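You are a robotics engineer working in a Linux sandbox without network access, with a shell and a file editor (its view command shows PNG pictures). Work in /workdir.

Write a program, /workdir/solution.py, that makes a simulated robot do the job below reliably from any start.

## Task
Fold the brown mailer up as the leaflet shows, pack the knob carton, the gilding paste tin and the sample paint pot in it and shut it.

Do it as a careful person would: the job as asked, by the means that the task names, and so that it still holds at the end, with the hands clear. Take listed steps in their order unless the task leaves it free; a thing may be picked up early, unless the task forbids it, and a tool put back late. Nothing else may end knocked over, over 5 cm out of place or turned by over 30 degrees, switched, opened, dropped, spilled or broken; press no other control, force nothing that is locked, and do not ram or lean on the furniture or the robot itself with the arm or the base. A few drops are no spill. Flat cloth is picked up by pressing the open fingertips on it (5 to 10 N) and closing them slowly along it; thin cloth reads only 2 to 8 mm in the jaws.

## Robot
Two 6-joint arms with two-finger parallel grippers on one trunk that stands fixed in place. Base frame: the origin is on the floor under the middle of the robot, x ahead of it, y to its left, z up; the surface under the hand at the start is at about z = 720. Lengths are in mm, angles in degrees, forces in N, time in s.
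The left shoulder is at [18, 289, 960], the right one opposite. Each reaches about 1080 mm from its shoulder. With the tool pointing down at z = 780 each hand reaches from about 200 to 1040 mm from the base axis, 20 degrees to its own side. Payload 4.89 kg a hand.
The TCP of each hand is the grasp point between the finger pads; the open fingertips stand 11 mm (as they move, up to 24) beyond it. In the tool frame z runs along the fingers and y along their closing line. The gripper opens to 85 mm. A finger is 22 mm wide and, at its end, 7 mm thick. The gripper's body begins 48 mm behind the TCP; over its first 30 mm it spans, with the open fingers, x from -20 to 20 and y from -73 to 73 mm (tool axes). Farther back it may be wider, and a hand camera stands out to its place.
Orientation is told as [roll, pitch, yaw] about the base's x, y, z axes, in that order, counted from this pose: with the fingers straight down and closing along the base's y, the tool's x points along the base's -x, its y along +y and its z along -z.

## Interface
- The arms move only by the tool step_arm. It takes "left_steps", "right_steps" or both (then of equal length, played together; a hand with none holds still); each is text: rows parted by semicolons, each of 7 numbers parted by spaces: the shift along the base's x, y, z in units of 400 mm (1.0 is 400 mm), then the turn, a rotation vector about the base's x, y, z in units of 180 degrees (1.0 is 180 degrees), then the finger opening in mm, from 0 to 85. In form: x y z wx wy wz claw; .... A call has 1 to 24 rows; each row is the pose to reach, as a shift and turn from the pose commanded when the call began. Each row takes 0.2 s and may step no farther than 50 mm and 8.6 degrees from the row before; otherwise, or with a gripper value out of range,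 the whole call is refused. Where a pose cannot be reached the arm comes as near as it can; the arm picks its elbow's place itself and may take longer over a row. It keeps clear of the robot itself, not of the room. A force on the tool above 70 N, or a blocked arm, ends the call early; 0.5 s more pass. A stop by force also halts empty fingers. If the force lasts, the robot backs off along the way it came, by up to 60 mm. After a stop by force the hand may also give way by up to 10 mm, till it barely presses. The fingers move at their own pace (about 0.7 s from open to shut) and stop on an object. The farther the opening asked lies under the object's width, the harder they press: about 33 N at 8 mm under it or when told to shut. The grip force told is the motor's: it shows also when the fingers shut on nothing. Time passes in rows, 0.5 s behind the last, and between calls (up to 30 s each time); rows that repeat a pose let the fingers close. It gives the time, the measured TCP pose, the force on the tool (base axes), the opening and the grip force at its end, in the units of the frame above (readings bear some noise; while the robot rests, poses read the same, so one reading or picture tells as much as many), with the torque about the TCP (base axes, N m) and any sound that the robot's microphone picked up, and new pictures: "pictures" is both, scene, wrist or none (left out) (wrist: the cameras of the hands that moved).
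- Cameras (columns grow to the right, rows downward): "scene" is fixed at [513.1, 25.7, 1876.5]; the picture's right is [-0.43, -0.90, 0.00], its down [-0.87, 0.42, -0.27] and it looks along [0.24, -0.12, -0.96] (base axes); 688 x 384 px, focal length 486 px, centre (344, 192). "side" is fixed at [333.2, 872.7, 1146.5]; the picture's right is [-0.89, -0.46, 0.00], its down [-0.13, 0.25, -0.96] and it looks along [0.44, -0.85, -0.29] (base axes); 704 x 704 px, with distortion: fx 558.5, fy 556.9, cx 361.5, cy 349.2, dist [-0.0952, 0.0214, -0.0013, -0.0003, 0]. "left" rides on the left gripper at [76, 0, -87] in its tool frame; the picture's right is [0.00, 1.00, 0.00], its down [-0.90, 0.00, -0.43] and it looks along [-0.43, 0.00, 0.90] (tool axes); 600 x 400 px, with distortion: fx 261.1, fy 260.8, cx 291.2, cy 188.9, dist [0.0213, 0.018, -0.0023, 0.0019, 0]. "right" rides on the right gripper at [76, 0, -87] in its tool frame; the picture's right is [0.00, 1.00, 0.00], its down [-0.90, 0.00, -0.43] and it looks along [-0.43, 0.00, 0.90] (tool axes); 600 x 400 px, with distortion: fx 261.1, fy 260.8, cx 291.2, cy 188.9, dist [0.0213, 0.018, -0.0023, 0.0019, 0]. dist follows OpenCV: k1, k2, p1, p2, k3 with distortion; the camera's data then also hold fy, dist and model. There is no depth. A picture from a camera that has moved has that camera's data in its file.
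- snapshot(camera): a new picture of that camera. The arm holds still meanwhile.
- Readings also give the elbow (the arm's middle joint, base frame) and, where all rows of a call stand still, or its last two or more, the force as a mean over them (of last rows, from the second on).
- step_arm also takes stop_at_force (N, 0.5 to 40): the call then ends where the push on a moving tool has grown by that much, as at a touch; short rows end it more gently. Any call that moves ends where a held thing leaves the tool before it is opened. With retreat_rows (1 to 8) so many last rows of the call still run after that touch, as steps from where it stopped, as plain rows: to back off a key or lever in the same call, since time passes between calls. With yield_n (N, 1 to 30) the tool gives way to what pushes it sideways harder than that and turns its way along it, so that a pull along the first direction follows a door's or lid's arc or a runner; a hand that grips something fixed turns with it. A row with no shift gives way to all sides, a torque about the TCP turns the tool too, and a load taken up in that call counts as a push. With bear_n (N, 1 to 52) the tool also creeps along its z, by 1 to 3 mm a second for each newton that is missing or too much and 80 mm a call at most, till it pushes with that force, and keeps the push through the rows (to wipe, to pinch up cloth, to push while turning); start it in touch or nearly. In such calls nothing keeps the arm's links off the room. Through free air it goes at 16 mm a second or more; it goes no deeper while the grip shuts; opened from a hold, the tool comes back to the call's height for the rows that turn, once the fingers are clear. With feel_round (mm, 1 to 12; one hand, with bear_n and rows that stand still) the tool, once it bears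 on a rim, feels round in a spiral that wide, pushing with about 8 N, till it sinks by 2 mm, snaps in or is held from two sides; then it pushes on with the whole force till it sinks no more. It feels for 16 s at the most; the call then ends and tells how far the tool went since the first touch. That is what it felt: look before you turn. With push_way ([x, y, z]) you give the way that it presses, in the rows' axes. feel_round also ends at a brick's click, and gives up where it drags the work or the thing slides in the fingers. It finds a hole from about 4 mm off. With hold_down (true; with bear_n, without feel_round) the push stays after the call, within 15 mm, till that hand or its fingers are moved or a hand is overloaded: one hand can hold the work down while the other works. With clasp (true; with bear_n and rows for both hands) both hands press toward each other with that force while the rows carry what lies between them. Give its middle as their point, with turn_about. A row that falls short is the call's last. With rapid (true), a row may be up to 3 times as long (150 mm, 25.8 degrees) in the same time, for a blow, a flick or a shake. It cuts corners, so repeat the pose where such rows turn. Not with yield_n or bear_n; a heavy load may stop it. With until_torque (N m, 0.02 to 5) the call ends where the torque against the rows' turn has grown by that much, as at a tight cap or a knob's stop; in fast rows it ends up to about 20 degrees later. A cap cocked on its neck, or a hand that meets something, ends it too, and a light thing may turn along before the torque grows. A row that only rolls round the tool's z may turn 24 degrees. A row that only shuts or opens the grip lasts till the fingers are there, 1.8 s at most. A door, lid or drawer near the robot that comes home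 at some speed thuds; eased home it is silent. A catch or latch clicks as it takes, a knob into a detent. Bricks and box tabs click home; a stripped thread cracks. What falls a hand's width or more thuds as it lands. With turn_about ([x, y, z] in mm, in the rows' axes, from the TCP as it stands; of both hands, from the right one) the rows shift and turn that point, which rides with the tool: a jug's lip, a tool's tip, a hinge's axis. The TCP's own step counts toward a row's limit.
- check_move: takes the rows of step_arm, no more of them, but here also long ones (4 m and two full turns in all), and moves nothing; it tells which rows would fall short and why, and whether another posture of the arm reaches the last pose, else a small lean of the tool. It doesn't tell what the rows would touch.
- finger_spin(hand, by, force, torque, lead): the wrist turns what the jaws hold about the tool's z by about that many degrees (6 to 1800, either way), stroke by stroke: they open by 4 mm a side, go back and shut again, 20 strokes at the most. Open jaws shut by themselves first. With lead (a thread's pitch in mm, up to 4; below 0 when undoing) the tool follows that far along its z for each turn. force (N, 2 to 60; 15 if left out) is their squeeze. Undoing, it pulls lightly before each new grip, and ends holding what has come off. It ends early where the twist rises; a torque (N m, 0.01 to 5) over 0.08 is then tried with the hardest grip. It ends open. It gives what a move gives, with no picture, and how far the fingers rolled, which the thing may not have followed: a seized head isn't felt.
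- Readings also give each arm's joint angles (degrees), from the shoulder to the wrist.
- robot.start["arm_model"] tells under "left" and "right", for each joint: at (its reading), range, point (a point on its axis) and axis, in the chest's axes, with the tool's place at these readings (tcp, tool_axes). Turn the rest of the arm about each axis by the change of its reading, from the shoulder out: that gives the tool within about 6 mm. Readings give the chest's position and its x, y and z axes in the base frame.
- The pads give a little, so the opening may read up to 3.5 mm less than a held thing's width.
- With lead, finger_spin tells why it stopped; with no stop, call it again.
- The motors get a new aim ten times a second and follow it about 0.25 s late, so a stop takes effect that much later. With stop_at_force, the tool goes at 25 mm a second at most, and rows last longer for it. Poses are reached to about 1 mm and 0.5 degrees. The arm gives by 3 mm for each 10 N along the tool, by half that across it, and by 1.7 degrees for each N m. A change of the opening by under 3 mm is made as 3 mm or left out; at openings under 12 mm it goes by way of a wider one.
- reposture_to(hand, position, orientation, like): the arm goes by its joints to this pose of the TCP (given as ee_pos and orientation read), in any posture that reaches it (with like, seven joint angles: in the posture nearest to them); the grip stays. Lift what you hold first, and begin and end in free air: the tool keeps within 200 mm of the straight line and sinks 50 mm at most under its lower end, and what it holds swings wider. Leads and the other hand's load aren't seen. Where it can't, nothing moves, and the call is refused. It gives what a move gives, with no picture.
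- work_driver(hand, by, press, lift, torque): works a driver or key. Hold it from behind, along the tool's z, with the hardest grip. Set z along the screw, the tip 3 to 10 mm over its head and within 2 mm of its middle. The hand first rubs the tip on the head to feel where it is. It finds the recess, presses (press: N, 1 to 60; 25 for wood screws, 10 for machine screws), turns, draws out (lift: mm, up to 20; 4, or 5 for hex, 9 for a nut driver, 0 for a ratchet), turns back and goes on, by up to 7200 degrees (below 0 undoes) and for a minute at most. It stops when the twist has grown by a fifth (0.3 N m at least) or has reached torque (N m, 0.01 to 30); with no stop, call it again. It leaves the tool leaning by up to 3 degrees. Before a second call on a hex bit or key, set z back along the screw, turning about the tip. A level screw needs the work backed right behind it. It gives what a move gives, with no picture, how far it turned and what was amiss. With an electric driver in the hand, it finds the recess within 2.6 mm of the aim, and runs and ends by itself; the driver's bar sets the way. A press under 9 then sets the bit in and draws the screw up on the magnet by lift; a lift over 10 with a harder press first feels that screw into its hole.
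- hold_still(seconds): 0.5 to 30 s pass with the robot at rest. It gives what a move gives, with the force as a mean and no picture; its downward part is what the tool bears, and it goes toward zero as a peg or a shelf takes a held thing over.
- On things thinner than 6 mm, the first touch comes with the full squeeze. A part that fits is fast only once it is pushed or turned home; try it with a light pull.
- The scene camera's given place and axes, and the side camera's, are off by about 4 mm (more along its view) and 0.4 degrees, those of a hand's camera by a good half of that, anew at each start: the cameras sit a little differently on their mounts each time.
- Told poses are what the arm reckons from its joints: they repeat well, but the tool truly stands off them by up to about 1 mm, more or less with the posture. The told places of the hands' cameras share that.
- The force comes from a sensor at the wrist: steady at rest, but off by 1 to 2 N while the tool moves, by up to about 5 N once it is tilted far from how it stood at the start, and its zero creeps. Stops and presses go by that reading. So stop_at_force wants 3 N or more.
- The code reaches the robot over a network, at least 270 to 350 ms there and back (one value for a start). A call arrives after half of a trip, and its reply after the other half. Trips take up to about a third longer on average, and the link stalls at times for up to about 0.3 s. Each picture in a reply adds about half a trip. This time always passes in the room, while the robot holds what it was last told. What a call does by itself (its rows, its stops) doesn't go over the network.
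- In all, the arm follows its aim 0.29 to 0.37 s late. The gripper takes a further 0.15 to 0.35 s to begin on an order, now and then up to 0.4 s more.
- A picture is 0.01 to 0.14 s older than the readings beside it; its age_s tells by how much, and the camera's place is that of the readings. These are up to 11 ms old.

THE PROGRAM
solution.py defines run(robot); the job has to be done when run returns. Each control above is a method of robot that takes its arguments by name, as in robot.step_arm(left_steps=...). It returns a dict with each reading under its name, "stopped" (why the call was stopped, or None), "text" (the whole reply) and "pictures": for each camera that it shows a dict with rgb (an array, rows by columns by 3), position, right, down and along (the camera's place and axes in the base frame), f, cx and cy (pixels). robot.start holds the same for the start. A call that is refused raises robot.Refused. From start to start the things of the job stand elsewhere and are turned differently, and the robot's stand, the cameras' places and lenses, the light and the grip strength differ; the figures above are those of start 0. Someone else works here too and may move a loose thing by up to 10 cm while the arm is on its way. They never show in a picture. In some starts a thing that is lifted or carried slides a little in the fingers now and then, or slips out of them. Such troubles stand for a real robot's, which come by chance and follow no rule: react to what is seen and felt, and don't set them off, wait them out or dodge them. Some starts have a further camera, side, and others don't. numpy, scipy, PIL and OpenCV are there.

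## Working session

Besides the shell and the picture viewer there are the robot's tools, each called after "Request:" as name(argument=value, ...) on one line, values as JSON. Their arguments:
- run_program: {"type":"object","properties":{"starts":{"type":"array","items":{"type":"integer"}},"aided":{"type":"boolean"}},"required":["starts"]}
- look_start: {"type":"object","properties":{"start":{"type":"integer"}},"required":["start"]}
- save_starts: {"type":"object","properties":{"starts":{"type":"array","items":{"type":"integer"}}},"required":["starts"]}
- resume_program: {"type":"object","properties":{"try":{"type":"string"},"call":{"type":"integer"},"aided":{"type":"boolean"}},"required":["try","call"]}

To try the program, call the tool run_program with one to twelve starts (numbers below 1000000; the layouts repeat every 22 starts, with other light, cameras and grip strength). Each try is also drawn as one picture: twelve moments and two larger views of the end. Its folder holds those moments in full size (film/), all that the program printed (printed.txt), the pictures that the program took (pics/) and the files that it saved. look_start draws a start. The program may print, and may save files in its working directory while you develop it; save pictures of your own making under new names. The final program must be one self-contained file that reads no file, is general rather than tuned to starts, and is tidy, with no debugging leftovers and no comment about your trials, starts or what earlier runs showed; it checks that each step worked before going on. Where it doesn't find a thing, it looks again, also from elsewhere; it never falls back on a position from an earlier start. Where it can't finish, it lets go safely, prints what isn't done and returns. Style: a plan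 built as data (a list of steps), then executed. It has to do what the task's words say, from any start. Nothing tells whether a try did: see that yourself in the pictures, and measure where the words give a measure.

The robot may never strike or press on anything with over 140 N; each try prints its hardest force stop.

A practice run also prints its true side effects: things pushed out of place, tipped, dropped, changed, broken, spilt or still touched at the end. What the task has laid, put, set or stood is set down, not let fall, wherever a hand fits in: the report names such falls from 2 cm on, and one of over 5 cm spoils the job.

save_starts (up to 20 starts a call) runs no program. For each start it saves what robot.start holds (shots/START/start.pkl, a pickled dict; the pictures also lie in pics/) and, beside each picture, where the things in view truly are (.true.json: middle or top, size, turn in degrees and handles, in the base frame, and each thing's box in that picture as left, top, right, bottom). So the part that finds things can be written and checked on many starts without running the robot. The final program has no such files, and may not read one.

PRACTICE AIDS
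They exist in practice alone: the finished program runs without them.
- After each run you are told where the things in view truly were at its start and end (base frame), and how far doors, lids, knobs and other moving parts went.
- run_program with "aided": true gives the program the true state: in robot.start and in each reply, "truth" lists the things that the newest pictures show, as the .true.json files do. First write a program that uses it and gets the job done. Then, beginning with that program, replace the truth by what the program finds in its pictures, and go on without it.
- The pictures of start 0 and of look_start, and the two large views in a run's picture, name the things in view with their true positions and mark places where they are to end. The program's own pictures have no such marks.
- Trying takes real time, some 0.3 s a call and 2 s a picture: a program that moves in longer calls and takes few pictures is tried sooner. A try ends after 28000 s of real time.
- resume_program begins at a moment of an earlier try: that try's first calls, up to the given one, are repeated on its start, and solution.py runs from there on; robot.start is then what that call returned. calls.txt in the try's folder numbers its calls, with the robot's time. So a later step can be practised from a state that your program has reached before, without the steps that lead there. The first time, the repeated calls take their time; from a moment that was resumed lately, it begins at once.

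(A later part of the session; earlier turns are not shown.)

```bash
cd /workdir && cat src/g_pack.py src/h_shut.py src/p_plan.py; cat tmp/dev.py tmp/build.sh
```

```text
# ---------------------------------------------------------------- packing

# The grip is how far above its bottom the fingertips hold a good. The wrist leans away from the
# standing lid, the more so the nearer the good's spot in the tray lies to it.
Good = namedtuple("Good", "name top width grip spot lean")
GOODS = [Good("knob carton", Top(34, 60, 28, False), 34, 11, (-33, -8), 10),
         Good("gilding paste tin", Top(35, None, 20, True), 43, 6.5, (26, 25), 22),
         Good("sample paint pot", Top(40, None, 33, False), 40, 15, (30, -22), 6)]
BOARD = 9.0  # thickness of the board that the goods wait on
VANTAGES = [(460, 190, 360), (250, 80, 360), (480, 20, 330), (330, 300, 330)]
GATE = (165, -25)  # beside the tray, where a good is lifted over the wall
SEEN = 0.85


def find_good(job, good):
    """Search for a good from afar and measure it from close above. Also gives its neighbours."""
    job.arms.frame = STATION
    for vantage in VANTAGES:
        view = job.view_from(Pose(vantage, upright(), 0))
        rough = {other: find_top(view, other.top, BOARD, STATION.point(*vantage[:2]), 260, 2)
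                 for other in GOODS[GOODS.index(good):]}
        if rough[good].score < SEEN:
            continue
        place = rough.pop(good).place
        view = job.view_from(Pose(STATION.local(place) + (0, 45, 170), upright(), 0))
        place = find_top(view, good.top, BOARD, place, 110, 2).place
        around = view.project(place + 36 * np.array([heading(a) for a in range(0, 360, 10)]))
        floor = BOARD if np.median(view.sample(view.card, around)) > 0 else 0
        close = find_top(view, good.top, floor, place, 10, 1)
        if close.score >= SEEN:
            return close, [other.place for other in rough.values() if other.score >= SEEN]
    raise Setback(f"the {good.name} is not to be seen")


def holding(good, place, camera=-90, opening=None):
    """The pose in which the hand holds a good whose bottom is at the place."""
    return aim(place + good.grip * UP, tilted(camera, good.lean, camera), opening,
               (0, 0, reach(good.width)))


def set_down(arms, side, depth, opening):
    """Lower what the hand holds until it stands, and let go of it."""
    arms.move({side: [shifted(arms.pose(side), -depth * UP)]}, 3, True, stop_at_force=3)
    arms.grip(side, min(opening, 85))


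def pack(job, good):
    arms = job.arms
    sighting, neighbours = find_good(job, good)
    arms.frame = job.mailer
    place, gate = job.mailer.local(sighting.place), np.array([*GATE, 0.0])
    neighbours = sorted((job.mailer.local(other) - place for other in neighbours), key=np.linalg.norm)
    camera = -90
    if good.top.length:
        camera = sighting.azimuth - job.mailer.yaw
    elif neighbours:
        camera = np.degrees(np.arctan2(neighbours[0][1], neighbours[0][0]))
    camera = wrap(camera + 70, 180) - 70

    arms.travel({RIGHT: [holding(good, place + 80 * UP, camera, good.width + 20),
                         holding(good, place + 40 * UP, camera)]})
    require(not arms.move({RIGHT: [holding(good, place, camera)]}, 5, stop_at_force=4),
            f"the fingers met something on their way round the {good.name}")
    require(-2.5 < arms.grip(RIGHT, good.width - 4) - good.width < 4,
            f"the {good.name} is not between the fingers")

    way = np.linspace(0, gate - place, 50)[:, :2]
    crowded = any(np.linalg.norm(way - other[:2], axis=1).min() < 75 for other in neighbours)
    height = UP * (47 if crowded else 20)
    spot = np.array([*good.spot, CARD])
    over_wall = [holding(good, gate + 73 * UP), holding(good, spot + 70 * UP)]
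    arms.move({RIGHT: [holding(good, place * (1, 1, 0) + height, camera), STAY,
                       holding(good, gate + height), STAY, over_wall[0], STAY, STAY,
                       over_wall[1], STAY]}, 25, True)
    require(arms.width(RIGHT) > good.width - 2.5, f"the {good.name} is no longer in the hand")
    if arms.move({RIGHT: [holding(good, spot + 14 * UP)]}, 5, True, stop_at_force=4):
        arms.move({RIGHT: [over_wall[1], STAY, STAY, over_wall[0], STAY,
                           holding(good, gate + (40, 0, 20))]}, 25, True)
        raise Setback(f"there is no room for the {good.name}")
    set_down(arms, RIGHT, 20, good.width + 6)
    arms.travel({RIGHT: [shifted(arms.pose(RIGHT), 80 * UP), STAY, over_wall[0]]}, 25)


def check_packed(job, good):
    sighting = find_top(job.look(), good.top, CARD, job.mailer.origin, 80, 1)
    u, v, _ = job.mailer.local(sighting.place)
    require(sighting.score >= SEEN and abs(u) < 70 and abs(v) < 42,
            f"the {good.name} is not in the tray")


# ---------------------------------------------------------------- shutting the lid

LID_HINGE = (57.5, 59.7)  # v and z
LID_LENGTH, LID_HALF_WIDTH = 109.7, 81.7


def by_lid(u, along, ahead, angle=0):
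    """A point so far along the lid from its hinge, and so far ahead of its inner side."""
    return np.array([u, *LID_HINGE]) + pitched(angle) @ (0, -ahead, along)


def at_wing(side, beyond, ahead, opening, along=56):
    """From the side, with the front finger's pad so far beyond the wing's crease and ahead."""
    azimuth = 90 - 90 * side
    return aim(by_lid(side * (LID_HALF_WIDTH + beyond), along, ahead - opening / 2),
               tilted(azimuth, 55, azimuth), opening, (0, 0, reach(opening)))


WING = [(36, -30, 45), (34, -5, 45), (29, 10, 45), (19, 21, 45), (8, 27, 45), (-2, 29, 45),
        (-14, 28, 45), (-24, 21, 40), (-31, 12, 30), (-33, 8, 14), (-33, 4.5, 6)]
TUCK = [(36, -5), (31, 10), (21, 22), (10, 29), (0, 33), (-9, 35), (-9, 35)]


def pinch_wing(arms, side):
    """Sweep a wing round and press it flat against the lid, so that it rests turned well in."""
    arms.travel({side: [at_wing(side, 110, -30, 45, 90), at_wing(side, *WING[0])]})
    arms.move({side: [at_wing(side, *row) for row in WING[1:]]}, 10)
    require(2 < arms.grip(side, 0) < 14, "the wing is not between the fingers")


def release_wing(arms, side):
    arms.move({side: [at_wing(side, -33, 15, 30)] * 4
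               + [at_wing(side, -20, 28, 50), at_wing(side, 40, 28, 50)]}, 15)


def fold_lid_flaps(job):
    """Fold the wings and the tuck forward. The left hand steadies the lid by its wing."""
    def at_tuck(beyond, ahead, u=-5):
        return aim(by_lid(u, LID_LENGTH + beyond, ahead), upright(0), 0)

    arms = job.arms
    hold_wall(arms, RIGHT)
    pinch_wing(arms, LEFT)
    release_wall(arms, RIGHT)
    arms.back_off(RIGHT)
    arms.travel({RIGHT: [over_wall(230, 110, 45)]})
    pinch_wing(arms, RIGHT)
    release_wing(arms, RIGHT)
    arms.travel({RIGHT: [at_wing(RIGHT, 60, -10, 0, 190), at_tuck(75, -25, 20), at_tuck(36, -20)]})
    arms.move({RIGHT: [at_tuck(*row) for row in TUCK]}, 10)
    arms.travel({RIGHT: [at_tuck(15, 35), at_tuck(70, 25), at_tuck(70, 25, 200)]}, 25)
    release_wing(arms, LEFT)


# The lid's angle, and where the front finger holds the tuck: beyond the lid's end and ahead.
ARC = [(10, -4, 29), (20, -5, 29), (30, -6, 29), (40, -8, 28), (50, -10, 28), (58, -11, 28),
       (62, -11, 28), (65, -12, 28), (67, -13, 28), (69, -14, 28)]
# The lid's angle, how far along it the rear finger presses, the opening, and the wrist's pitch.
PRESS = [(72, 82, 44, 20), (80, 85, 44, 0), (86, 85, 44, -8), (89, 92, 20, -8), (90, 100, 0, 0)]


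def shut_lid(job):
    """Lead the lid over by its corner, the tuck held in; once that is inside, press it home."""
    def at_corner(angle, beyond, ahead, slack=1):
        opening = (max(ahead, 28) + 1.5) / cosd(angle / 2) + slack
        return aim(by_lid(-5, LID_LENGTH + beyond, ahead, angle), pitched(angle / 2) @ upright(0),
                   opening, (0, opening / 2, reach(opening)))

    def on_lid(angle, along, opening, pitch):
        return aim(by_lid(-5, along, -CARD / 2, angle), pitched(pitch) @ upright(0), opening,
                   (0, -opening / 2, reach(opening)))

    def behind(gap, z=25, u=-5):
        return aim((u, 68.2 + gap, z), tilted(125, 45, 125), 0)

    arms, start = job.arms, np.clip(job.mailer.folds["lid"], 0, 55)
    arms.travel({LEFT: [behind(50, 110, -190), behind(40, 60), behind(8)],
                 RIGHT: [shifted(parked(RIGHT), 120 * UP), at_corner(start, 75, 10, 15)]})
    arms.move({LEFT: [behind(-1)],
               RIGHT: [at_corner(start, *row)
                       for row in ((55, 15, 15), (32, 26, 15), (10, 30, 10), (-3, 30, 4))]}, 10)
    arms.move({RIGHT: [at_corner(*row) for row in ARC if row[0] > start] + [STAY] * 2}, 6)
    arms.move({RIGHT: [pose for row in PRESS for pose in (on_lid(*row), STAY, STAY)]}, 8)
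    arms.touch(RIGHT, shifted(arms.pose(RIGHT), -12 * UP), 20)
    arms.back_off(RIGHT)
    arms.travel({LEFT: [behind(40, 80)]})


FROM_THE_SIDE = [Pose((200, 20, z), tilted(0, 30, -90), 0) for z in (130, 170)]


def check_shut(job):
    job.look({"lid": 90, "tuck": 90}, FROM_THE_SIDE)
    require(job.mailer.folds["lid"] > 84 and job.mailer.folds["tuck"] > 70, "the lid is not shut")


# ---------------------------------------------------------------- the plan

Step = namedtuple("Step", "title action check")
TRIES = 4


def folded(angles):
    """The check that the creases rest at about the given angles, or beyond."""
    def check(job):
        job.look(angles)
        short = [name for name, angle in angles.items() if job.mailer.folds[name] < angle - 15]
        require(not short, f"not folded far enough: {', '.join(short)}")
    return check


def check_rolled(job, side):
    """Locked tabs are heard rather than seen; but only they keep the walls upright."""
    locked = job.mailer.folds[f"{HAND[side]} inner wall"] > 80
    folded(both(side, 90, "outer wall") | {"front wall": 90, "back wall": 90})(job)
    require(locked, "the wall is not locked")


PLAN = [
    Step("lay the blank square", lay_square, calibrate),
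    Step("fold the front wall up", fold_front_wall, folded({"front wall": 72})),
    Step("start the back wall's crease", start_back_crease, folded({"back wall": 28})),
    Step("fold the back wall up", fold_back_wall, folded({"back wall": 66})),
    *(Step(f"fold the {HAND[side]} ears in", partial(fold_ears, side=side),
           folded(both(side, 85, "front ear", "back ear"))) for side in (RIGHT, LEFT)),
    *(Step(f"raise the {HAND[side]} flap", partial(raise_flap, side=side),
           folded(both(side, 45, "outer wall") | both(side, 10, "wall top", "inner wall")))
      for side in (RIGHT, LEFT)),
    *(Step(f"roll the {HAND[side]} wall in", partial(roll_wall, side=side),
           partial(check_rolled, side=side))
      for side in (LEFT, RIGHT)),
    *(Step(f"pack the {good.name}", partial(pack, good=good), partial(check_packed, good=good))
      for good in GOODS),
    Step("fold the lid's wings and tuck", fold_lid_flaps,
         folded({"left wing": 98, "right wing": 98, "tuck": 52})),
    Step("shut the lid", shut_lid, check_shut),
]


def release(arms, side):
    """Set down what the hand carries, and open it if it is shut on something."""
    arms.take_stock(side)
    width, opening = arms.width(side), arms.aims[side].opening
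    if 25 < opening < width - 1:
        set_down(arms, side, 90, width + 6)
    elif 2 < width < 25 or opening < width - 1:
        arms.grip(side, min(width + 25, 85))


def let_go(arms):
    for action in (release, Arms.back_off):
        for side in HAND:
            try:
                action(arms, side)
            except (Setback, arms.robot.Refused) as trouble:
                print(f"  while letting go: {trouble}")


def carry_out(job, step):
    for _ in range(TRIES):
        print(step.title)
        try:
            step.action(job)
        except Setback as setback:
            print(f"  setback: {setback}")
            let_go(job.arms)
        try:
            return step.check(job)
        except Setback as setback:
            print(f"  check failed: {setback}")
    raise Setback(f"{TRIES} tries did not do it")


def run(robot):
    job = Job(robot)
    for index, step in enumerate(PLAN):
        try:
            carry_out(job, step)
        except (Setback, robot.Refused) as trouble:
            print(f"Giving up ({trouble}). Not done: {'; '.join(s.title for s in PLAN[index:])}.")
            let_go(job.arms)
            return
    print("The mailer is folded, packed and shut.")


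# ======== development hooks ========
import time as _time, pickle as _pickle
_T0 = _time.time(); np.set_printoptions(suppress=True)
def _log(*a):
    with open('log.txt', 'a') as f: _print(*a, file=f)
_print = print
def print(*a, **k):
    _print(*a, **k); _log('##', *a)
def _abbr(n): return ''.join(w[0] for w in n.split())
_PIV={'back wall':(0,56.5),'front wall':(0,-56.5),'left outer wall':(-93.3,0),'right outer wall':(93.3,0),'brown mailer':(0,0)}
def _truth(reply): return {t['name'].replace('brown mailer ', ''): t for t in reply.get('truth') or []}
def _true_frame(T):
    A=np.array([_PIV[n] for n in _PIV if n in T]); B=np.array([T[n].get('pivot',T[n]['centre'])[:2] for n in _PIV if n in T])
    if len(A)==0: return None
    a=A-A.mean(0); q=B-B.mean(0)
    yaw=np.degrees(np.arctan2((a[:,0]*q[:,1]-a[:,1]*q[:,0]).sum(),(a*q).sum()))
    if len(A)<3:
        if 'brown mailer' not in T: return None
        yaw=T['brown mailer']['yaw']
    c=B.mean(0)-turn(UP,yaw)[:2,:2]@A.mean(0)
    return Mailer(*c,yaw,{('tuck' if n=='tuck flap' else n.replace('lid wing','wing')):t['now'] for n,t in T.items() if 'now' in t})
def _folds(m): return ' '.join('%s=%.0f'%(_abbr(n),a) for n,a in m.folds.items() if abs(a)>1.5)
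def _ears(T,m):
    o=''
    for n,t in T.items():
        if n.endswith(' ear') and t['now']>70:
            u,v,z=m.local(np.array(t['centre'])); o+=' %s%s:%.0f'%(n[0].upper(),n.split()[1][0].upper(),90-1.0*(np.degrees(np.arctan2(z-1.5,56.5-abs(v)))-47.2))
    return o
class _Spy:
    def __init__(s, robot): s.r=robot; s.start=robot.start; s.Refused=robot.Refused; s.n=0; s.shot=robot.start; s.time=0
    def snapshot(s, camera):
        s.n+=1; r=s.r.snapshot(camera=camera); _log(s.n,'snapshot',camera)
        if camera=='right': s.shot=r
        return r
    def hold_still(s, **k): s.n+=1; return s.r.hold_still(**k)
    def step_arm(s, **k):
        s.n+=1; L=s.r.step_arm(**k); F=_JOB.arms.frame; s.time=L['time']; o=[]
        for h in ('left','right'):
            if h+'_steps' in k: o.append('%s %s F%s w%.1f/%.0f'%(h[0],np.round(F.local(np.array(L[h+'_ee_pos'])),1),np.round(np.array(L[h+'_contact_force'])@F.axes),L[h+'_gripper_width'],L[h+'_grasp_force']))
        m=_true_frame(_truth(L))
        extra=[l[:170] for l in L['text'].split('\n') if l and not any(l.startswith(x) for x in('time','left_','right_','chest','left j','right j','stops so','stopped in'))]
        _log(s.n,'t%.0f/%.0f'%(L['time'],_time.time()-_T0),*o,(L['stopped'] or '').replace('the force on the tool','F').replace('stopped in ','').replace(' hand','')[:44],*extra,'' if m is None else '| %s %.1f %s'%(np.round(F.local(m.origin)[:2],1),wrap(m.yaw-F.yaw),_folds(m)+_ears(_truth(L),m)))
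        return L
def _compare(tag, job):
    e=job.mailer; m=_true_frame(_truth(job.arms.robot.shot))
    _log('   LOOK',tag,'c%d'%job.arms.robot.n,np.round(e.origin[:2],1),round(e.yaw,1),'share %.2f'%_SHARE[0],_folds(e))
    if m is not None: _log('   TRUE err',np.round(m.local(e.origin)[:2],1),round(wrap(e.yaw-m.yaw),2),_folds(m))
    _pickle.dump((e.origin,e.yaw,e.folds,job.mount),open('state_%03d.pkl'%job.arms.robot.n,'wb'))
_SHARE=[0]
_fit=fit_mailer
def fit_mailer(*a,**k):
    r=_fit(*a,**k); _SHARE[0]=r[2]; return r
_look=Job.look
def _look2(job,*a,**k):
    try: return _look(job,*a,**k)
    finally: _compare('look',job)
Job.look=_look2
_top=find_top
def find_top(view,top,floor,middle,radius,pitch):
    s=_top(view,top,floor,middle,radius,pitch); n=[g.name for g in GOODS if g.top==top]; t=_truth(_JOB.arms.robot.shot).get(n[0]) if n else None
    _log('   TOP',n,'floor',floor,'r',radius,'%.2f'%s.score,np.round(s.place),'az %.0f'%s.azimuth,'' if t is None else 'err %s true z %.0f yaw %.0f'%(np.round(s.place[:2]-t['centre'][:2]),t['centre'][2],t['yaw'])); return s
_find=find_blank
def find_blank(job):
    v=_find(job); _compare('find',job); _log('   CLOTH',cloth_on(job.mailer,v)); return v
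_init=Job.__init__
def _init2(job,robot):
    global _JOB; _JOB=job; _init(job,robot)
    if RESUME and robot.start['time']>1:
        key=min(RESUME,key=lambda t:abs(t-robot.start['time'])); robot.n,o,yaw,folds,mount=RESUME[key]; job.mailer=job.arms.frame=Mailer(o[0],o[1],yaw,folds); job.mount=np.array(mount)
        for side in HAND: job.arms.aims[side]=job.arms.aims[side]._replace(opening=0)
Job.__init__=_init2
_carry=carry_out
def carry_out(job,step):
    _log('STEP',step.title,'after call',job.arms.robot.n)
    _carry(job,step)
    if step.check is calibrate: _compare('calib',job); _log('   mount',np.round(job.mount,2))
_run=run
def run(robot):
    PLAN[:]=PLAN[FIRST:LAST] if robot.start['time']>1 or not RESUME else PLAN[:LAST0]
    spy=_Spy(robot); _run(spy); AFTER(_JOB); _print('sim %.0f real %.0f calls %d'%(spy.time,_time.time()-_T0,spy.n))
RESUME=None; FIRST=0; LAST=None; LAST0=None
def AFTER(job): pass
#!/bin/bash
# build.sh            -> clean program;  build.sh dev "extra python" -> with hooks
cd /workdir; cat src/[a-p]_*.py > solution.py
if [ "$1" = dev ]; then cat tmp/dev.py >> solution.py; echo "$2" >> solution.py; fi
python3 -m pyflakes solution.py 2>/dev/null; python3 -c "import ast;ast.parse(open('solution.py').read())"; wc -l solution.py
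```

```bash
cd /workdir && ls -d */ | head; ls runs 2>/dev/null | tail -30; ls tries 2>/dev/null | tail -30; cat tmp/seg.py tmp/lg.py tmp/res.py
```

```text
pics/
runs/
shots/
src/
start0/
tmp/
055_start5
056_start1
056_start12
056_start16
057_start100
057_start101
057_start102
057_start103
057_start105
057_start106
057_start107
057_start108
057_start109
057_start110
058_start101
058_start111
058_start112
058_start113
058_start114
058_start115
058_start116
058_start117
059_start117
060_start117
061_start112
061_start113
061_start114
061_start115
061_start117
062_start112
"""seg.py run 'title' n [regex of folds to keep] [skip]"""
import sys,re,glob
run,title,n=sys.argv[1],sys.argv[2],int(sys.argv[3]); keep=sys.argv[4] if len(sys.argv)>4 else '.'; skip=int(sys.argv[5]) if len(sys.argv)>5 else 0
for d in sorted(glob.glob('/workdir/runs/'+run)):
    L=open(d+'/log.txt').read().split('\n'); i=[k for k,l in enumerate(L) if l.startswith('STEP '+title)]
    print('==',d.split('/')[-1])
    if not i: continue
    for l in L[i[0]+2+skip:i[0]+2+skip+n]:
        l=re.sub(r' +',' ',l); l=re.sub(r'\.(?=[ \]])','',l).replace('[ ','[').replace(' ]',']').replace('-0 ','0 ').replace('-0]','0]')
        l=re.sub(r'(t\d+)/\d+',r'\1',l); l=re.sub(r'(left|right) hand out of reach.*?(?=\||$)','OOR ',l); l=re.sub(r'row \d+ \((left|right)\): the held thing left the tool;?','LEFT-TOOL',l)
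        l=re.sub(r' ?\b([a-z]+)=-?\d+',lambda m:m[0] if re.match(keep,m[1]) else '',l)
        print(l[:200])
"""lg.py run [regex of folds to keep] [skip] [n]"""
import sys,re,glob
run=sys.argv[1]; keep=sys.argv[2] if len(sys.argv)>2 else '.'; skip=int(sys.argv[3]) if len(sys.argv)>3 else 0; n=int(sys.argv[4]) if len(sys.argv)>4 else 60
for d in sorted(glob.glob('/workdir/runs/'+run)):
    L=open(d+'/log.txt').read().split('\n')
    print('==',d.split('/')[-1])
    for l in L[skip:][:n]:
        l=re.sub(r' +',' ',l); l=re.sub(r'\.(?=[ \]])','',l).replace('[ ','[').replace(' ]',']').replace('-0 ','0 ').replace('-0]','0]')
        l=re.sub(r'(t\d+)/\d+',r'\1',l); l=re.sub(r'(left|right) hand out of reach.*?(?=\||$)','OOR ',l); l=re.sub(r'row \d+ \((left|right)\): the held thing left the tool;?','LEFT-TOOL',l)
        l=re.sub(r' ?\b([a-z]+)=-?\d+',lambda m:m[0] if re.match(keep,m[1]) else '',l)
        if l: print(l[:200])
"""res.py FIRST LAST run_dir[:call] ...   -> dev build that resumes at PLAN[FIRST]; prints the call numbers"""
import sys,re,pickle,subprocess,glob
first,last=int(sys.argv[1]),sys.argv[2]
G={}; exec(''.join(open(f).read() for f in sorted(glob.glob('/workdir/src/[a-p]_*.py'))),G); title=G['PLAN'][first].title; R={}; extra=''
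for a in sys.argv[3:]:
    if '=' in a or a.startswith('exec'): extra+='\n'+a; continue
    d,_,c=a.partition(':'); d=glob.glob('/workdir/runs/'+d)[0]
    c=int(c) if c else int(re.search(r'STEP %s after call (\d+)'%re.escape(title),open(d+'/log.txt').read())[1])
    f=max(x for x in glob.glob(d+'/state_*.pkl') if int(x[-7:-4])<=c)
    o,yaw,folds,mount=pickle.load(open(f,'rb')); t=float([l for l in open(d+'/calls.txt') if l.split()[0]==str(c)][0].split()[1])
    R[t]=(c,[round(float(x),2) for x in o],round(float(yaw),2),{k:round(float(v),1) for k,v in folds.items()},[round(float(x),3) for x in mount]); print(d.split('/')[-1],'call',c,'t',t,f[-13:])
subprocess.run(['/workdir/tmp/build.sh','dev','FIRST=%d; LAST=%s; RESUME=%r%s'%(first,last,R,extra)])
```

```bash
cd /workdir && python3 tmp/seg.py '058_start111' "fold the lid" 60 '^(l|t|lw|rw|bw)$' | cut -c1-170; python3 tmp/seg.py '058_start116' "fold the lid" 110 '^(l|t|lw|rw|bw)$' | cut -c1-170 | grep -v '^[0-9]* t[0-9]* [lr][a-z]* \[-\?260' | head -120
```

```text
== 058_start111
235 t623 r [90.8 -6.4 46.3] F[1 0 -1] w35.9/0 | [0.9 -0.1] 0.2 bw=89
236 t624 r [90 -6.4 46.4] F[1 0 0] w9.7/36 | [0.2 -0.2] 0.4 bw=89
237 t626 r [89.8 -6.3 46.2] F[5 -5 24] w9.7/36 | [-0.1 0.5] -0.1 bw=89
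238 t632 l [-135.1 109.7 127.7] F[1 1 2] w45.6/0 | [-0.1 0.5] -0.1 bw=89
239 t637 l [-67.6 55.6 129.4] F[1 2 2] w8.4/13 | [0 1.1] 0.1 lw=172
240 t643 l [-67.7 55.6 129.5] F[0 1 2] w8.4/13 | [0 1.1] 0.1 lw=172
241 t645 r [90 -6.3 33.7] F[1 0 -1] w36.3/0 | [0.3 1.4] 0.1 lw=172
242 t647 r [90 -25.1 101] F[1 0 -1] w36.3/0 | [0.1 1.4] 0.5 lw=172
243 t648 r [229.6 -6 132.9] F[1 0 0] w45.1/0 | [0.3 1.5] 0.4 bw=90 lw=172
244 t654 r [134.3 110.1 127.8] F[0 0 -2] w45.1/0 | [0.4 2] 0.6 bw=90 lw=172
245 t659 r [69 56.5 129.7] F[2 2 -2] w8.4/8 | [0.4 1.5] 0.5 lw=172 rw=172
246 t665 r [69 56.4 129.7] F[2 2 -2] w8.4/8 | [0.4 1.5] 0.5 lw=172 rw=172
247 t668 r [139.7 54.5 127.9] F[0 0 -2] w50.4/0 | [1.3 2.2] 1.3 lw=172 rw=102
248 t672 r [-4.4 77.2 228.8] F[1 0 -1] w0.0/28 | [1.4 2.7] 1.2 bw=90 lw=172 rw=102
249 t675 r [-4.4 22.9 186.5] F[1 1 5] w0.0/28 | [1.3 5.6] 1.1 bw=90 l=3 t=101 lw=172 rw=102
250 t678 r [201.3 32.9 263.4] F[1 0 0] w0.0/28 | [1.9 4.5] 2.1 bw=90 t=51 lw=172 rw=102
251 t681 l [-137.9 54.7 127.2] F[0 1 1] w50.4/0 | [3.9 10.6] -1.3 bw=90 t=51 lw=104 rw=102
252 t687 l [-259.1 -40.3 169.4] F[-1 0 0] w0.0/27 r [259.5 -40.3 170.4] F[0 0 0] w0.0/29 | [4 10.5] -1.4 lw=104 rw=102
253 t689 r [-1.4 -20.3 249.9] F[0 0 0] w0.0/28 | [3.9 10.6] -1.3 bw=90 t=51 lw=104 rw=102
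254 snapshot right
255 t693 r [261.1 -40.4 170.4] F[1 0 0] w0.0/29 | [1.3 0.5] 0.0 lw=104 rw=102
 LOOK look c255 [552.8 6.7] -91.0 share 0.97 bw=88 t=45 lw=104 rw=100
 TRUE err [-1.3 -0.6] -0.2 bw=90 t=51 lw=104 rw=102
STEP shut the lid after call 255
## shut the lid
256 t698 l [-163.5 130 116.9] F[0 1 1] w0.0/27 r [-5.1 69.9 265.5] F[1 0 0] w44.7/0 | [1.2 0.6] 0.1 bw=90 t=51 lw=104 rw=102
257 t701 l [-14.7 89.7 42] F[0 0 1] w0.0/27 r [-5.2 69.8 265.5] F[1 0 0] w44.7/0 | [1.2 0.6] 0.1 bw=90 t=51 lw=104 rw=102
258 t704 l [-14.8 81.4 41.9] F[0 1 1] w0.0/28 r [-5.4 45.5 190.4] F[1 -1 5] w35.9/1 | [1.2 0.6] 0.1 bw=90 l=4 t=92 lw=104 rw=102
259 t710 r [-4.9 -39 113.1] F[1 -3 2] w35.7/2 | [1.5 1.8] 0.1 bw=91 l=59 t=110 lw=103 rw=102
260 t712 r [-5.4 -40.7 96.6] F[0 -4 2] w36.3/2 | [1.2 2.6] 0.2 bw=91 l=68 t=114 lw=103 rw=102
261 t716 r [-5.8 -42 84.5] F[1 0 1] w0.0/26 | [-0.2 -6.5] 1.0 bw=91 l=89 t=91 lw=103 rw=102
262 t718 r [-5.8 -41.7 80.9] F[4 -4 19] w0.0/26 | [-0.2 -6.5] 1.0 bw=91 l=92 t=88 lw=103 rw=102
263 t720 r [-5.2 -41.9 142] F[1 0 0] w0.0/29 | [-0.1 -6.4] 0.8 bw=91 l=92 t=88 lw=103 rw=102
264 t722 l [-15.1 122.2 97.2] F[0 0 0] w0.0/28 | [-0.2 -6.5] 1.0 bw=91 l=92 t=88 lw=103 rw=102
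265 t727 l [-260.3 16.2 166.2] F[-1 0 0] w0.0/27 r [259.8 -40.3 170.4] F[1 0 0] w0.0/29 | [-0.2 -6.5] 0.7 lw=103 rw=102
266 t730 l [-259.8 -40 169.5] F[0 1 0] w0.0/27 r [259.8 -40.3 170.4] F[0 0 0] w0.0/28 | [-0.2 -6.5] 0.7 lw=103 rw=102
267 t732 r [200 20 130] F[1 0 -1] w0.0/29 | [-0.2 -6.5] 0.7 l=92 rw=102
268 snapshot right
269 t735 r [260 -39.7 170.5] F[0 0 -1] w0.0/29 | [-1.7 -0.2] -0.1 lw=103 rw=102
 LOOK look c269 [546.6 5.3] -90.2 share 0.96 bw=90 l=88 t=86 lw=103 rw=100
 TRUE err [1.7 0.2] 0.11 l=92 rw=102
## The mailer is folded, packed and shut.

== 058_start116
224 t590 r [90.4 -5.8 46.7] F[0 0 1] w36.0/0 | [0.3 1.3] 0.4 bw=89
225 t591 r [90.7 -5.8 46.5] F[1 0 1] w9.6/30 | [0.3 1.3] 0.4 bw=89
226 t593 r [90.4 -5.8 46.3] F[4 -5 24] w9.6/30 | [0.3 1.9] 0.2 bw=89
227 t600 l [-135.4 110.4 128.6] F[0 1 -2] w44.7/0 | [0.3 1.9] 0.2 bw=89
228 t606 l [-68.6 56.8 129.7] F[-1 1 -1] w8.4/11 | [0.1 1.8] 0.2 lw=172
229 t612 l [-68.7 56.8 129.8] F[-2 1 -1] w8.4/11 | [0.1 1.8] 0.2 lw=172
230 t614 r [90.4 -6.2 34.6] F[0 0 0] w36.5/0 | [0.4 1.8] 0.1 lw=172
231 t616 r [89.9 -25 102.4] F[0 0 0] w36.5/0 | [0.5 1.9] -0.1 lw=172
232 t618 r [230 -6.5 132.4] F[0 0 1] w45.2/0 | [0.6 1.9] 0.6 bw=90 lw=172
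233 t623 r [135.5 110.2 127.9] F[1 0 0] w45.2/0 | [0.6 1.9] 0.6 bw=90 lw=172
234 t628 r [68.8 56.5 129.4] F[3 1 0] w8.4/5 | [0.7 2.1] 0.9 lw=172 rw=172
235 t634 r [68.7 56.5 129.4] F[3 1 0] w8.4/4 | [0.7 2.1] 0.9 lw=172 rw=172
236 t637 r [138.4 54.4 127.5] F[0 0 0] w49.9/0 | [0.6 2.3] 0.6 lw=172 rw=102
237 t641 r [-4.9 77.5 228.8] F[0 0 0] w0.0/24 | [0.9 2.2] 0.5 bw=90 lw=172 rw=102
238 t644 r [-4.4 22.9 186.7] F[0 2 6] w0.0/24 | [0.9 2.2] 0.5 bw=90 l=4 t=101 lw=172 rw=102
239 t648 r [200 32.1 262.8] F[0 1 0] w0.0/25 | [0.7 2.3] 0.8 bw=90 t=51 lw=172 rw=102
240 t650 l [-138.9 54.7 127.2] F[0 0 -2] w50.5/0 | [3.5 8.1] -2.4 bw=90 t=51 lw=104 rw=102
241 t656 l [-259.9 -39.3 169.9] F[-1 0 0] w0.0/23 r [260.4 -39.5 169.8] F[-1 1 0] w0.0/24 | [3.5 8] -2.5 lw=104 rw=102
242 t658 r [0.2 -20 249.6] F[0 1 0] w0.0/24 | [3.5 8.1] -2.4 bw=90 t=51 lw=104 rw=102
243 snapshot right
 LOOK look c244 [542.9 34.8] -93.3 share 0.95 bw=88 lw=103 rw=102
 TRUE err [-0.7 -1.5] -0.01 bw=90 t=51 lw=104 rw=102
## check failed: not folded far enough: tuck
## fold the lid's wings and tuck
245 t664 r [88.9 -5.6 51.5] F[-1 -3 10] w36.0/0 | [0.6 1.7] 0.0 bw=90 l=7 t=51 rw=102
246 t665 r [89.1 -6.2 47.4] F[-1 -3 12] w36.0/0 | [0.3 3.1] -0.4 bw=90 l=17 t=51 rw=101
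247 t667 r [90 -6.4 46.3] F[-1 -4 11] w9.6/30 | [-0.3 4.3] -0.5 bw=89 l=20 t=51 rw=99
248 t669 r [89.7 -7.1 44.6] F[3 -8 24] w9.6/30 | [-0.5 4.7] -0.8 bw=89 l=21 t=51 rw=99
249 t674 l [-134.8 109.9 128.2] F[0 1 -1] w45.5/0 | [-0.6 5.4] -0.7 bw=88 lw=103 rw=99
250 t680 l [-68.8 57 129.3] F[-2 3 -1] w11.6/16 | [0.4 4.8] 0.3 l=22 t=51 lw=172 rw=99
251 t682 l [-68.7 56.9 129.7] F[-2 3 -2] w11.3/27 | [0.3 4.3] 0.6 l=22 t=51 lw=172 rw=99
252 t683 r [89.6 -5 41.9] F[0 -3 23] w36.0/0 | [1 3.8] 1.7 l=25 t=51 lw=172 rw=101
253 t685 r [91 -27 99.2] F[0 0 0] w36.5/0 | [3.5 1.3] 3.3 l=8 t=51 lw=172 rw=99
254 t687 r [229.9 -6 132.9] F[0 0 0] w45.2/0 | [3.9 1] 3.7 bw=88 l=8 t=51 lw=172 rw=99
255 t693 r [135 109.9 128.3] F[1 0 0] w45.2/0 | [3.9 1] 3.7 bw=88 l=8 t=51 lw=172 rw=99
256 t698 r [68.5 56.6 129.7] F[3 2 0] w8.4/8 | [0.8 -3] 0.3 l=6 t=51 lw=172 rw=172
257 t704 r [68.3 56.4 129.7] F[2 2 0] w8.4/7 | [0.8 -3] 0.3 l=6 t=51 lw=172 rw=172
258 t707 r [138.6 54.9 127.8] F[0 0 0] w49.9/0 | [0.9 -3.2] 0.5 l=6 t=51 lw=172 rw=103
259 t711 r [-5.5 77.3 228.4] F[0 0 0] w0.0/24 | [0.7 -2.9] 0.8 bw=88 l=6 t=51 lw=172 rw=103
260 t714 r [-5 22.6 185.9] F[0 2 5] w0.0/24 | [0.9 -3] 0.8 bw=88 l=8 t=101 lw=172 rw=103
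261 t718 r [199.4 32.7 263.4] F[0 0 0] w0.0/24 | [0.7 -2.9] 0.8 bw=88 l=6 t=54 lw=172 rw=103
262 t720 l [-138.2 54.8 127.4] F[0 1 -2] w49.9/0 | [0.1 11.1] -5.9 bw=89 l=8 t=54 lw=104 rw=103
264 t729 r [0.6 -19.7 250.3] F[0 0 0] w0.0/24 | [0.1 11.1] -5.9 bw=89 l=8 t=54 lw=104 rw=103
265 snapshot right
266 t734 r [259.8 -39.7 170.2] F[0 0 0] w0.0/24 | [0.5 1.2] -0.2 lw=104 rw=103
 LOOK look c266 [552.9 34.7] -99.0 share 0.97 bw=93 t=63 lw=104 rw=104
 TRUE err [-0.5 -1.3] 0.17 bw=89 l=8 t=54 lw=104 rw=103
STEP shut the lid after call 266
## shut the lid
267 t740 l [-199.1 131 127.1] F[1 -1 0] w0.0/24 r [-5.5 69.5 265.6] F[0 0 0] w44.4/0 | [0.5 1.4] -0.1 bw=89 l=8 t=54 lw=104 rw=103
268 t742 l [-14.4 88.9 42.2] F[2 -1 0] w0.0/24 r [-5.3 69.6 265.7] F[0 0 -1] w44.4/0 | [0.5 1.4] -0.1 bw=89 l=8 t=54 lw=104 rw=103
269 t745 l [-14.6 80.7 41.5] F[2 -1 -1] w0.0/24 r [-5.3 45.1 191.8] F[1 -1 6] w35.7/1 | [0.2 -0.6] 0.0 bw=89 l=14 t=60 lw=103 rw=103
270 t751 r [-5.5 -40.7 114.4] F[0 -8 5] w36.8/4 | [-0.1 2.2] 0.4 bw=90 l=78 t=71 lw=103 rw=103
271 t753 r [-5.5 -44.4 98.4] F[-1 -14 8] w37.7/6 | [-0.1 5.2] -0.2 bw=88 l=85 t=63 lw=103 rw=103
272 t758 r [-4.9 -42.5 87.5] F[1 -1 6] w0.0/20 | [-1 -15.2] 1.9 bw=91 l=86 t=45 lw=103 rw=103
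273 t760 r [-5 -42.5 87] F[1 -1 3] w0.0/20 row 4 (right): F changed by as much as was a | [-1 -15.2] 1.9 bw=91 l=87 t=36 lw=103 rw=103
274 t761 r [-5 -42.4 121.4] F[0 0 0] w0.0/23 LEFT-TOOL | [-1 -15.2] 1.9 bw=91 l=66 t=42 lw=103 rw=103
275 t763 r [-4.8 -42.4 156.7] F[0 0 0] w0.0/23 | [-0.8 -15.1] 1.7 bw=91 l=52 t=42 lw=103 rw=103
276 t764 l [-14.6 121.7 96.7] F[2 -2 0] w0.0/24 | [-1 -15.2] 1.9 bw=91 l=52 t=42 lw=103 rw=103
277 t770 l [-259.6 16.4 166.2] F[0 -1 1] w0.0/24 r [259.9 -40.9 170.1] F[0 0 0] w0.0/23 | [-0.6 -15.1] 1.6 lw=103 rw=103
278 t772 l [-259.6 -39.1 169.6] F[-1 1 0] w0.0/24 r [259.9 -40.9 170.1] F[0 0 0] w0.0/23 | [-0.6 -15.1] 1.6 lw=103 rw=103
279 t774 r [200 20.3 130.3] F[1 0 0] w0.0/23 | [-0.6 -15.1] 1.6 l=52 t=42 lw=103 rw=103
280 snapshot right
 LOOK look c281 [538.4 37.1] -97.6 share 0.91 bw=92 l=52 t=10 lw=106 rw=104
 TRUE err [0.5 0.4] -0.18 l=52 t=42 lw=103 rw=103
## check failed: the lid is not shut
## shut the lid
282 t783 l [-162.6 129.5 117.1] F[1 -1 0] w0.0/24 r [-4.9 -80.1 195.9] F[0 0 1] w47.6/0 | [-0.6 -0.4] 0.2 l=52 t=42 lw=103 rw=103
283 t786 l [-22.6 121.7 78.9] F[2 -1 0] w0.0/24 r [-4.8 -80.1 196] F[0 0 1] w47.6/0 OOR | [-0.8 -0.4] 0.3 bw=91 l=52 t=42 lw=103 rw=103
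## setback: a hand fell short of its way
284 t788 l [-50.6 162.1 129] F[2 -1 0] w0.0/24 | [-0.7 -0.4] 0.3 bw=91 l=52 t=42 lw=103 rw=103
285 t790 r [-5.5 -110.9 259.2] F[0 0 2] w47.6/0 | [-0.8 -0.4] 0.3 bw=91 l=52 t=42 lw=103 rw=103
286 t795 l [-259.9 12.9 167.1] F[-1 0 0] w0.0/24 r [260.6 -40.1 169.9] F[0 0 0] w0.0/24 | [-0.5 -0.4] 0.2 lw=103 rw=103
287 t798 l [-259.4 -40 170.2] F[-1 0 -1] w0.0/24 r [260.6 -40.1 170] F[0 0 0] w0.0/24 | [-0.5 -0.4] 0.2 lw=103 rw=103
288 t799 r [200.6 19.8 129.8] F[0 0 0] w0.0/24 | [-0.5 -0.4] 0.2 l=52 t=42 lw=103 rw=103
289 snapshot right
 LOOK look c290 [539.2 37.1] -97.7 share 0.80 bw=93 l=51 t=43 lw=108 rw=104
 TRUE err [0.4 1.2] -0.3 l=52 t=42 lw=103 rw=103
## check failed: the lid is not shut
## shut the lid
291 t808 l [-162 130.1 116.6] F[2 -2 0] w0.0/24 r [-4.7 -79 198] F[1 0 1] w47.6/0 | [-0.5 -1.2] 0.3 l=52 t=42 lw=103 rw=103
292 t810 l [-20 122.6 77.6] F[2 -1 -1] w0.0/24 r [-4.5 -79 198.1] F[0 0 1] w47.6/0 OOR | [-0.6 -1.2] 0.4 bw=91 l=52 t=42 lw=103 rw=103
## setback: a hand fell short of its way
293 t812 l [-47.8 162.3 127.6] F[2 -1 -1] w0.0/24 | [-0.6 -1.2] 0.4 bw=91 l=52 t=42 lw=103 rw=103
294 t814 r [-4.4 -109.4 261] F[0 0 1] w47.6/0 | [-0.6 -1.2] 0.4 bw=91 l=52 t=42 lw=103 rw=103
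296 t823 l [-259.8 -39.8 170.3] F[-1 0 0] w0.0/24 r [260 -40.1 170.7] F[1 0 0] w0.0/24 | [-0.4 -1.2] 0.3 lw=103 rw=103
297 t825 r [199.3 20.3 130.6] F[0 1 0] w0.0/24 | [-0.4 -1.2] 0.3 l=52 t=42 lw=103 rw=103
298 snapshot right
 LOOK look c299 [538.5 37] -97.6 share 0.80 bw=92 l=51 t=43 lw=110 rw=104
 TRUE err [0.6 0.5] -0.23 l=52 t=42 lw=103 rw=103
## check failed: the lid is not shut
## shut the lid
300 t833 l [-162.3 130.5 116.9] F[2 -2 0] w0.0/24 r [-4.7 -80 197.1] F[1 0 2] w48.4/0 | [-0.7 -0.5] 0.2 l=52 t=42 lw=103 rw=103
301 t836 l [-20.1 122.3 77.9] F[2 0 0] w0.0/23 r [-4.8 -80.1 197.1] F[1 0 2] w48.4/0 OOR | [-0.8 -0.5] 0.3 bw=91 l=52 t=42 lw=103 rw=103
## setback: a hand fell short of its way
302 t838 l [-48.3 162.9 127] F[2 -1 0] w0.0/24 | [-0.8 -0.5] 0.3 bw=91 l=52 t=42 lw=103 rw=103
303 t840 r [-4.8 -109.5 259.8] F[0 0 2] w48.4/0 | [-0.8 -0.5] 0.3 bw=91 l=52 t=42 lw=103 rw=103
305 t848 l [-259.6 -39.6 169.7] F[-1 0 0] w0.0/24 r [259.7 -40.8 170.4] F[0 0 0] w0.0/24 | [-0.6 -0.5] 0.2 lw=103 rw=103
306 t850 r [200.5 20.3 130.3] F[0 0 0] w0.0/25 | [-0.6 -0.5] 0.2 l=52 t=42 lw=103 rw=103
307 snapshot right
 LOOK look c308 [538.7 37] -97.6 share 0.79 bw=92 l=51 t=43 lw=111 rw=104
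 TRUE err [0.6 0.8] -0.18 l=52 t=42 lw=103 rw=103
```

```bash
cd /workdir && ls runs/058_start116 runs/058_start116/pics | tail -40; ls runs/058_start111/pics | tail
```

```text
124_right.json
124_right.png
142_right.json
142_right.png
162_right.json
162_right.png
189_right.json
189_right.png
211_right.json
211_right.png
214_right.json
214_right.png
217_right.json
217_right.png
230_right.json
230_right.png
233_right.json
233_right.png
235_right.json
235_right.png
248_right.json
248_right.png
251_right.json
251_right.png
253_right.json
253_right.png
266_right.json
266_right.png
290_right.json
290_right.png
314_right.json
314_right.png
330_right.json
330_right.png
339_right.json
339_right.png
349_right.json
349_right.png
358_right.json
358_right.png
262_right.json
262_right.png
264_right.json
264_right.png
277_right.json
277_right.png
300_right.json
300_right.png
315_right.json
315_right.png
```

```bash
cd /workdir && cat tmp/f101.py | head -30; python3 - <<'E'
from PIL import Image
ims=[Image.open(p) for p in ('runs/058_start111/pics/300_right.png','runs/058_start111/pics/315_right.png','runs/058_start116/pics/290_right.png','runs/058_start116/pics/330_right.png')]
W=Image.new('RGB',(1200,800))
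for i,m in enumerate(ims): W.paste(m,((i%2)*600,(i//2)*400))
W.save('tmp/m.png')
E
```

```text
import sys,glob,json,pickle,numpy as np,cv2
G={}; exec(''.join(open(f).read() for f in sorted(glob.glob('/workdir/src/[a-p]_*.py'))),G); globals().update(G)
np.set_printoptions(suppress=True,precision=2)
def load(f,op=None):
    P=json.load(open(f+'.json')); P['rgb']=cv2.imread(f+'.png')[...,::-1]; return View(P,op)
d=sys.argv[1]
vs=[load(d+'/pics/000_scene'),load(d+'/pics/000_right',85),load(d+'/pics/000_left',85)]
m=search_place(vs,STATION,range(0,360,4)); print(m.origin,m.yaw,STATION.local(m.origin),wrap(m.yaw-STATION.yaw))
out=[]
for n in sys.argv[2:]:
    v=load(d+'/pics/'+n,0)
    f,_,s=fit_mailer([v],m); print(n,STATION.local(f.origin),wrap(f.yaw-STATION.yaw),s)
    im=np.ascontiguousarray(v.rgb[...,::-1]).astype(np.uint8)
    im=cv2.resize(im,None,fx=2,fy=2)
    for p in v.outline(f)[0]: cv2.circle(im,tuple(int(x*2+0.5) for x in p),1,(0,0,255),-1)
    out.append(im)
    f,mo,s=fit_mailer([v],m,mount=np.zeros(6)); print(n,STATION.local(f.origin),wrap(f.yaw-STATION.yaw),s,mo)
cv2.imwrite('tmp/m.png',np.vstack(out))
```

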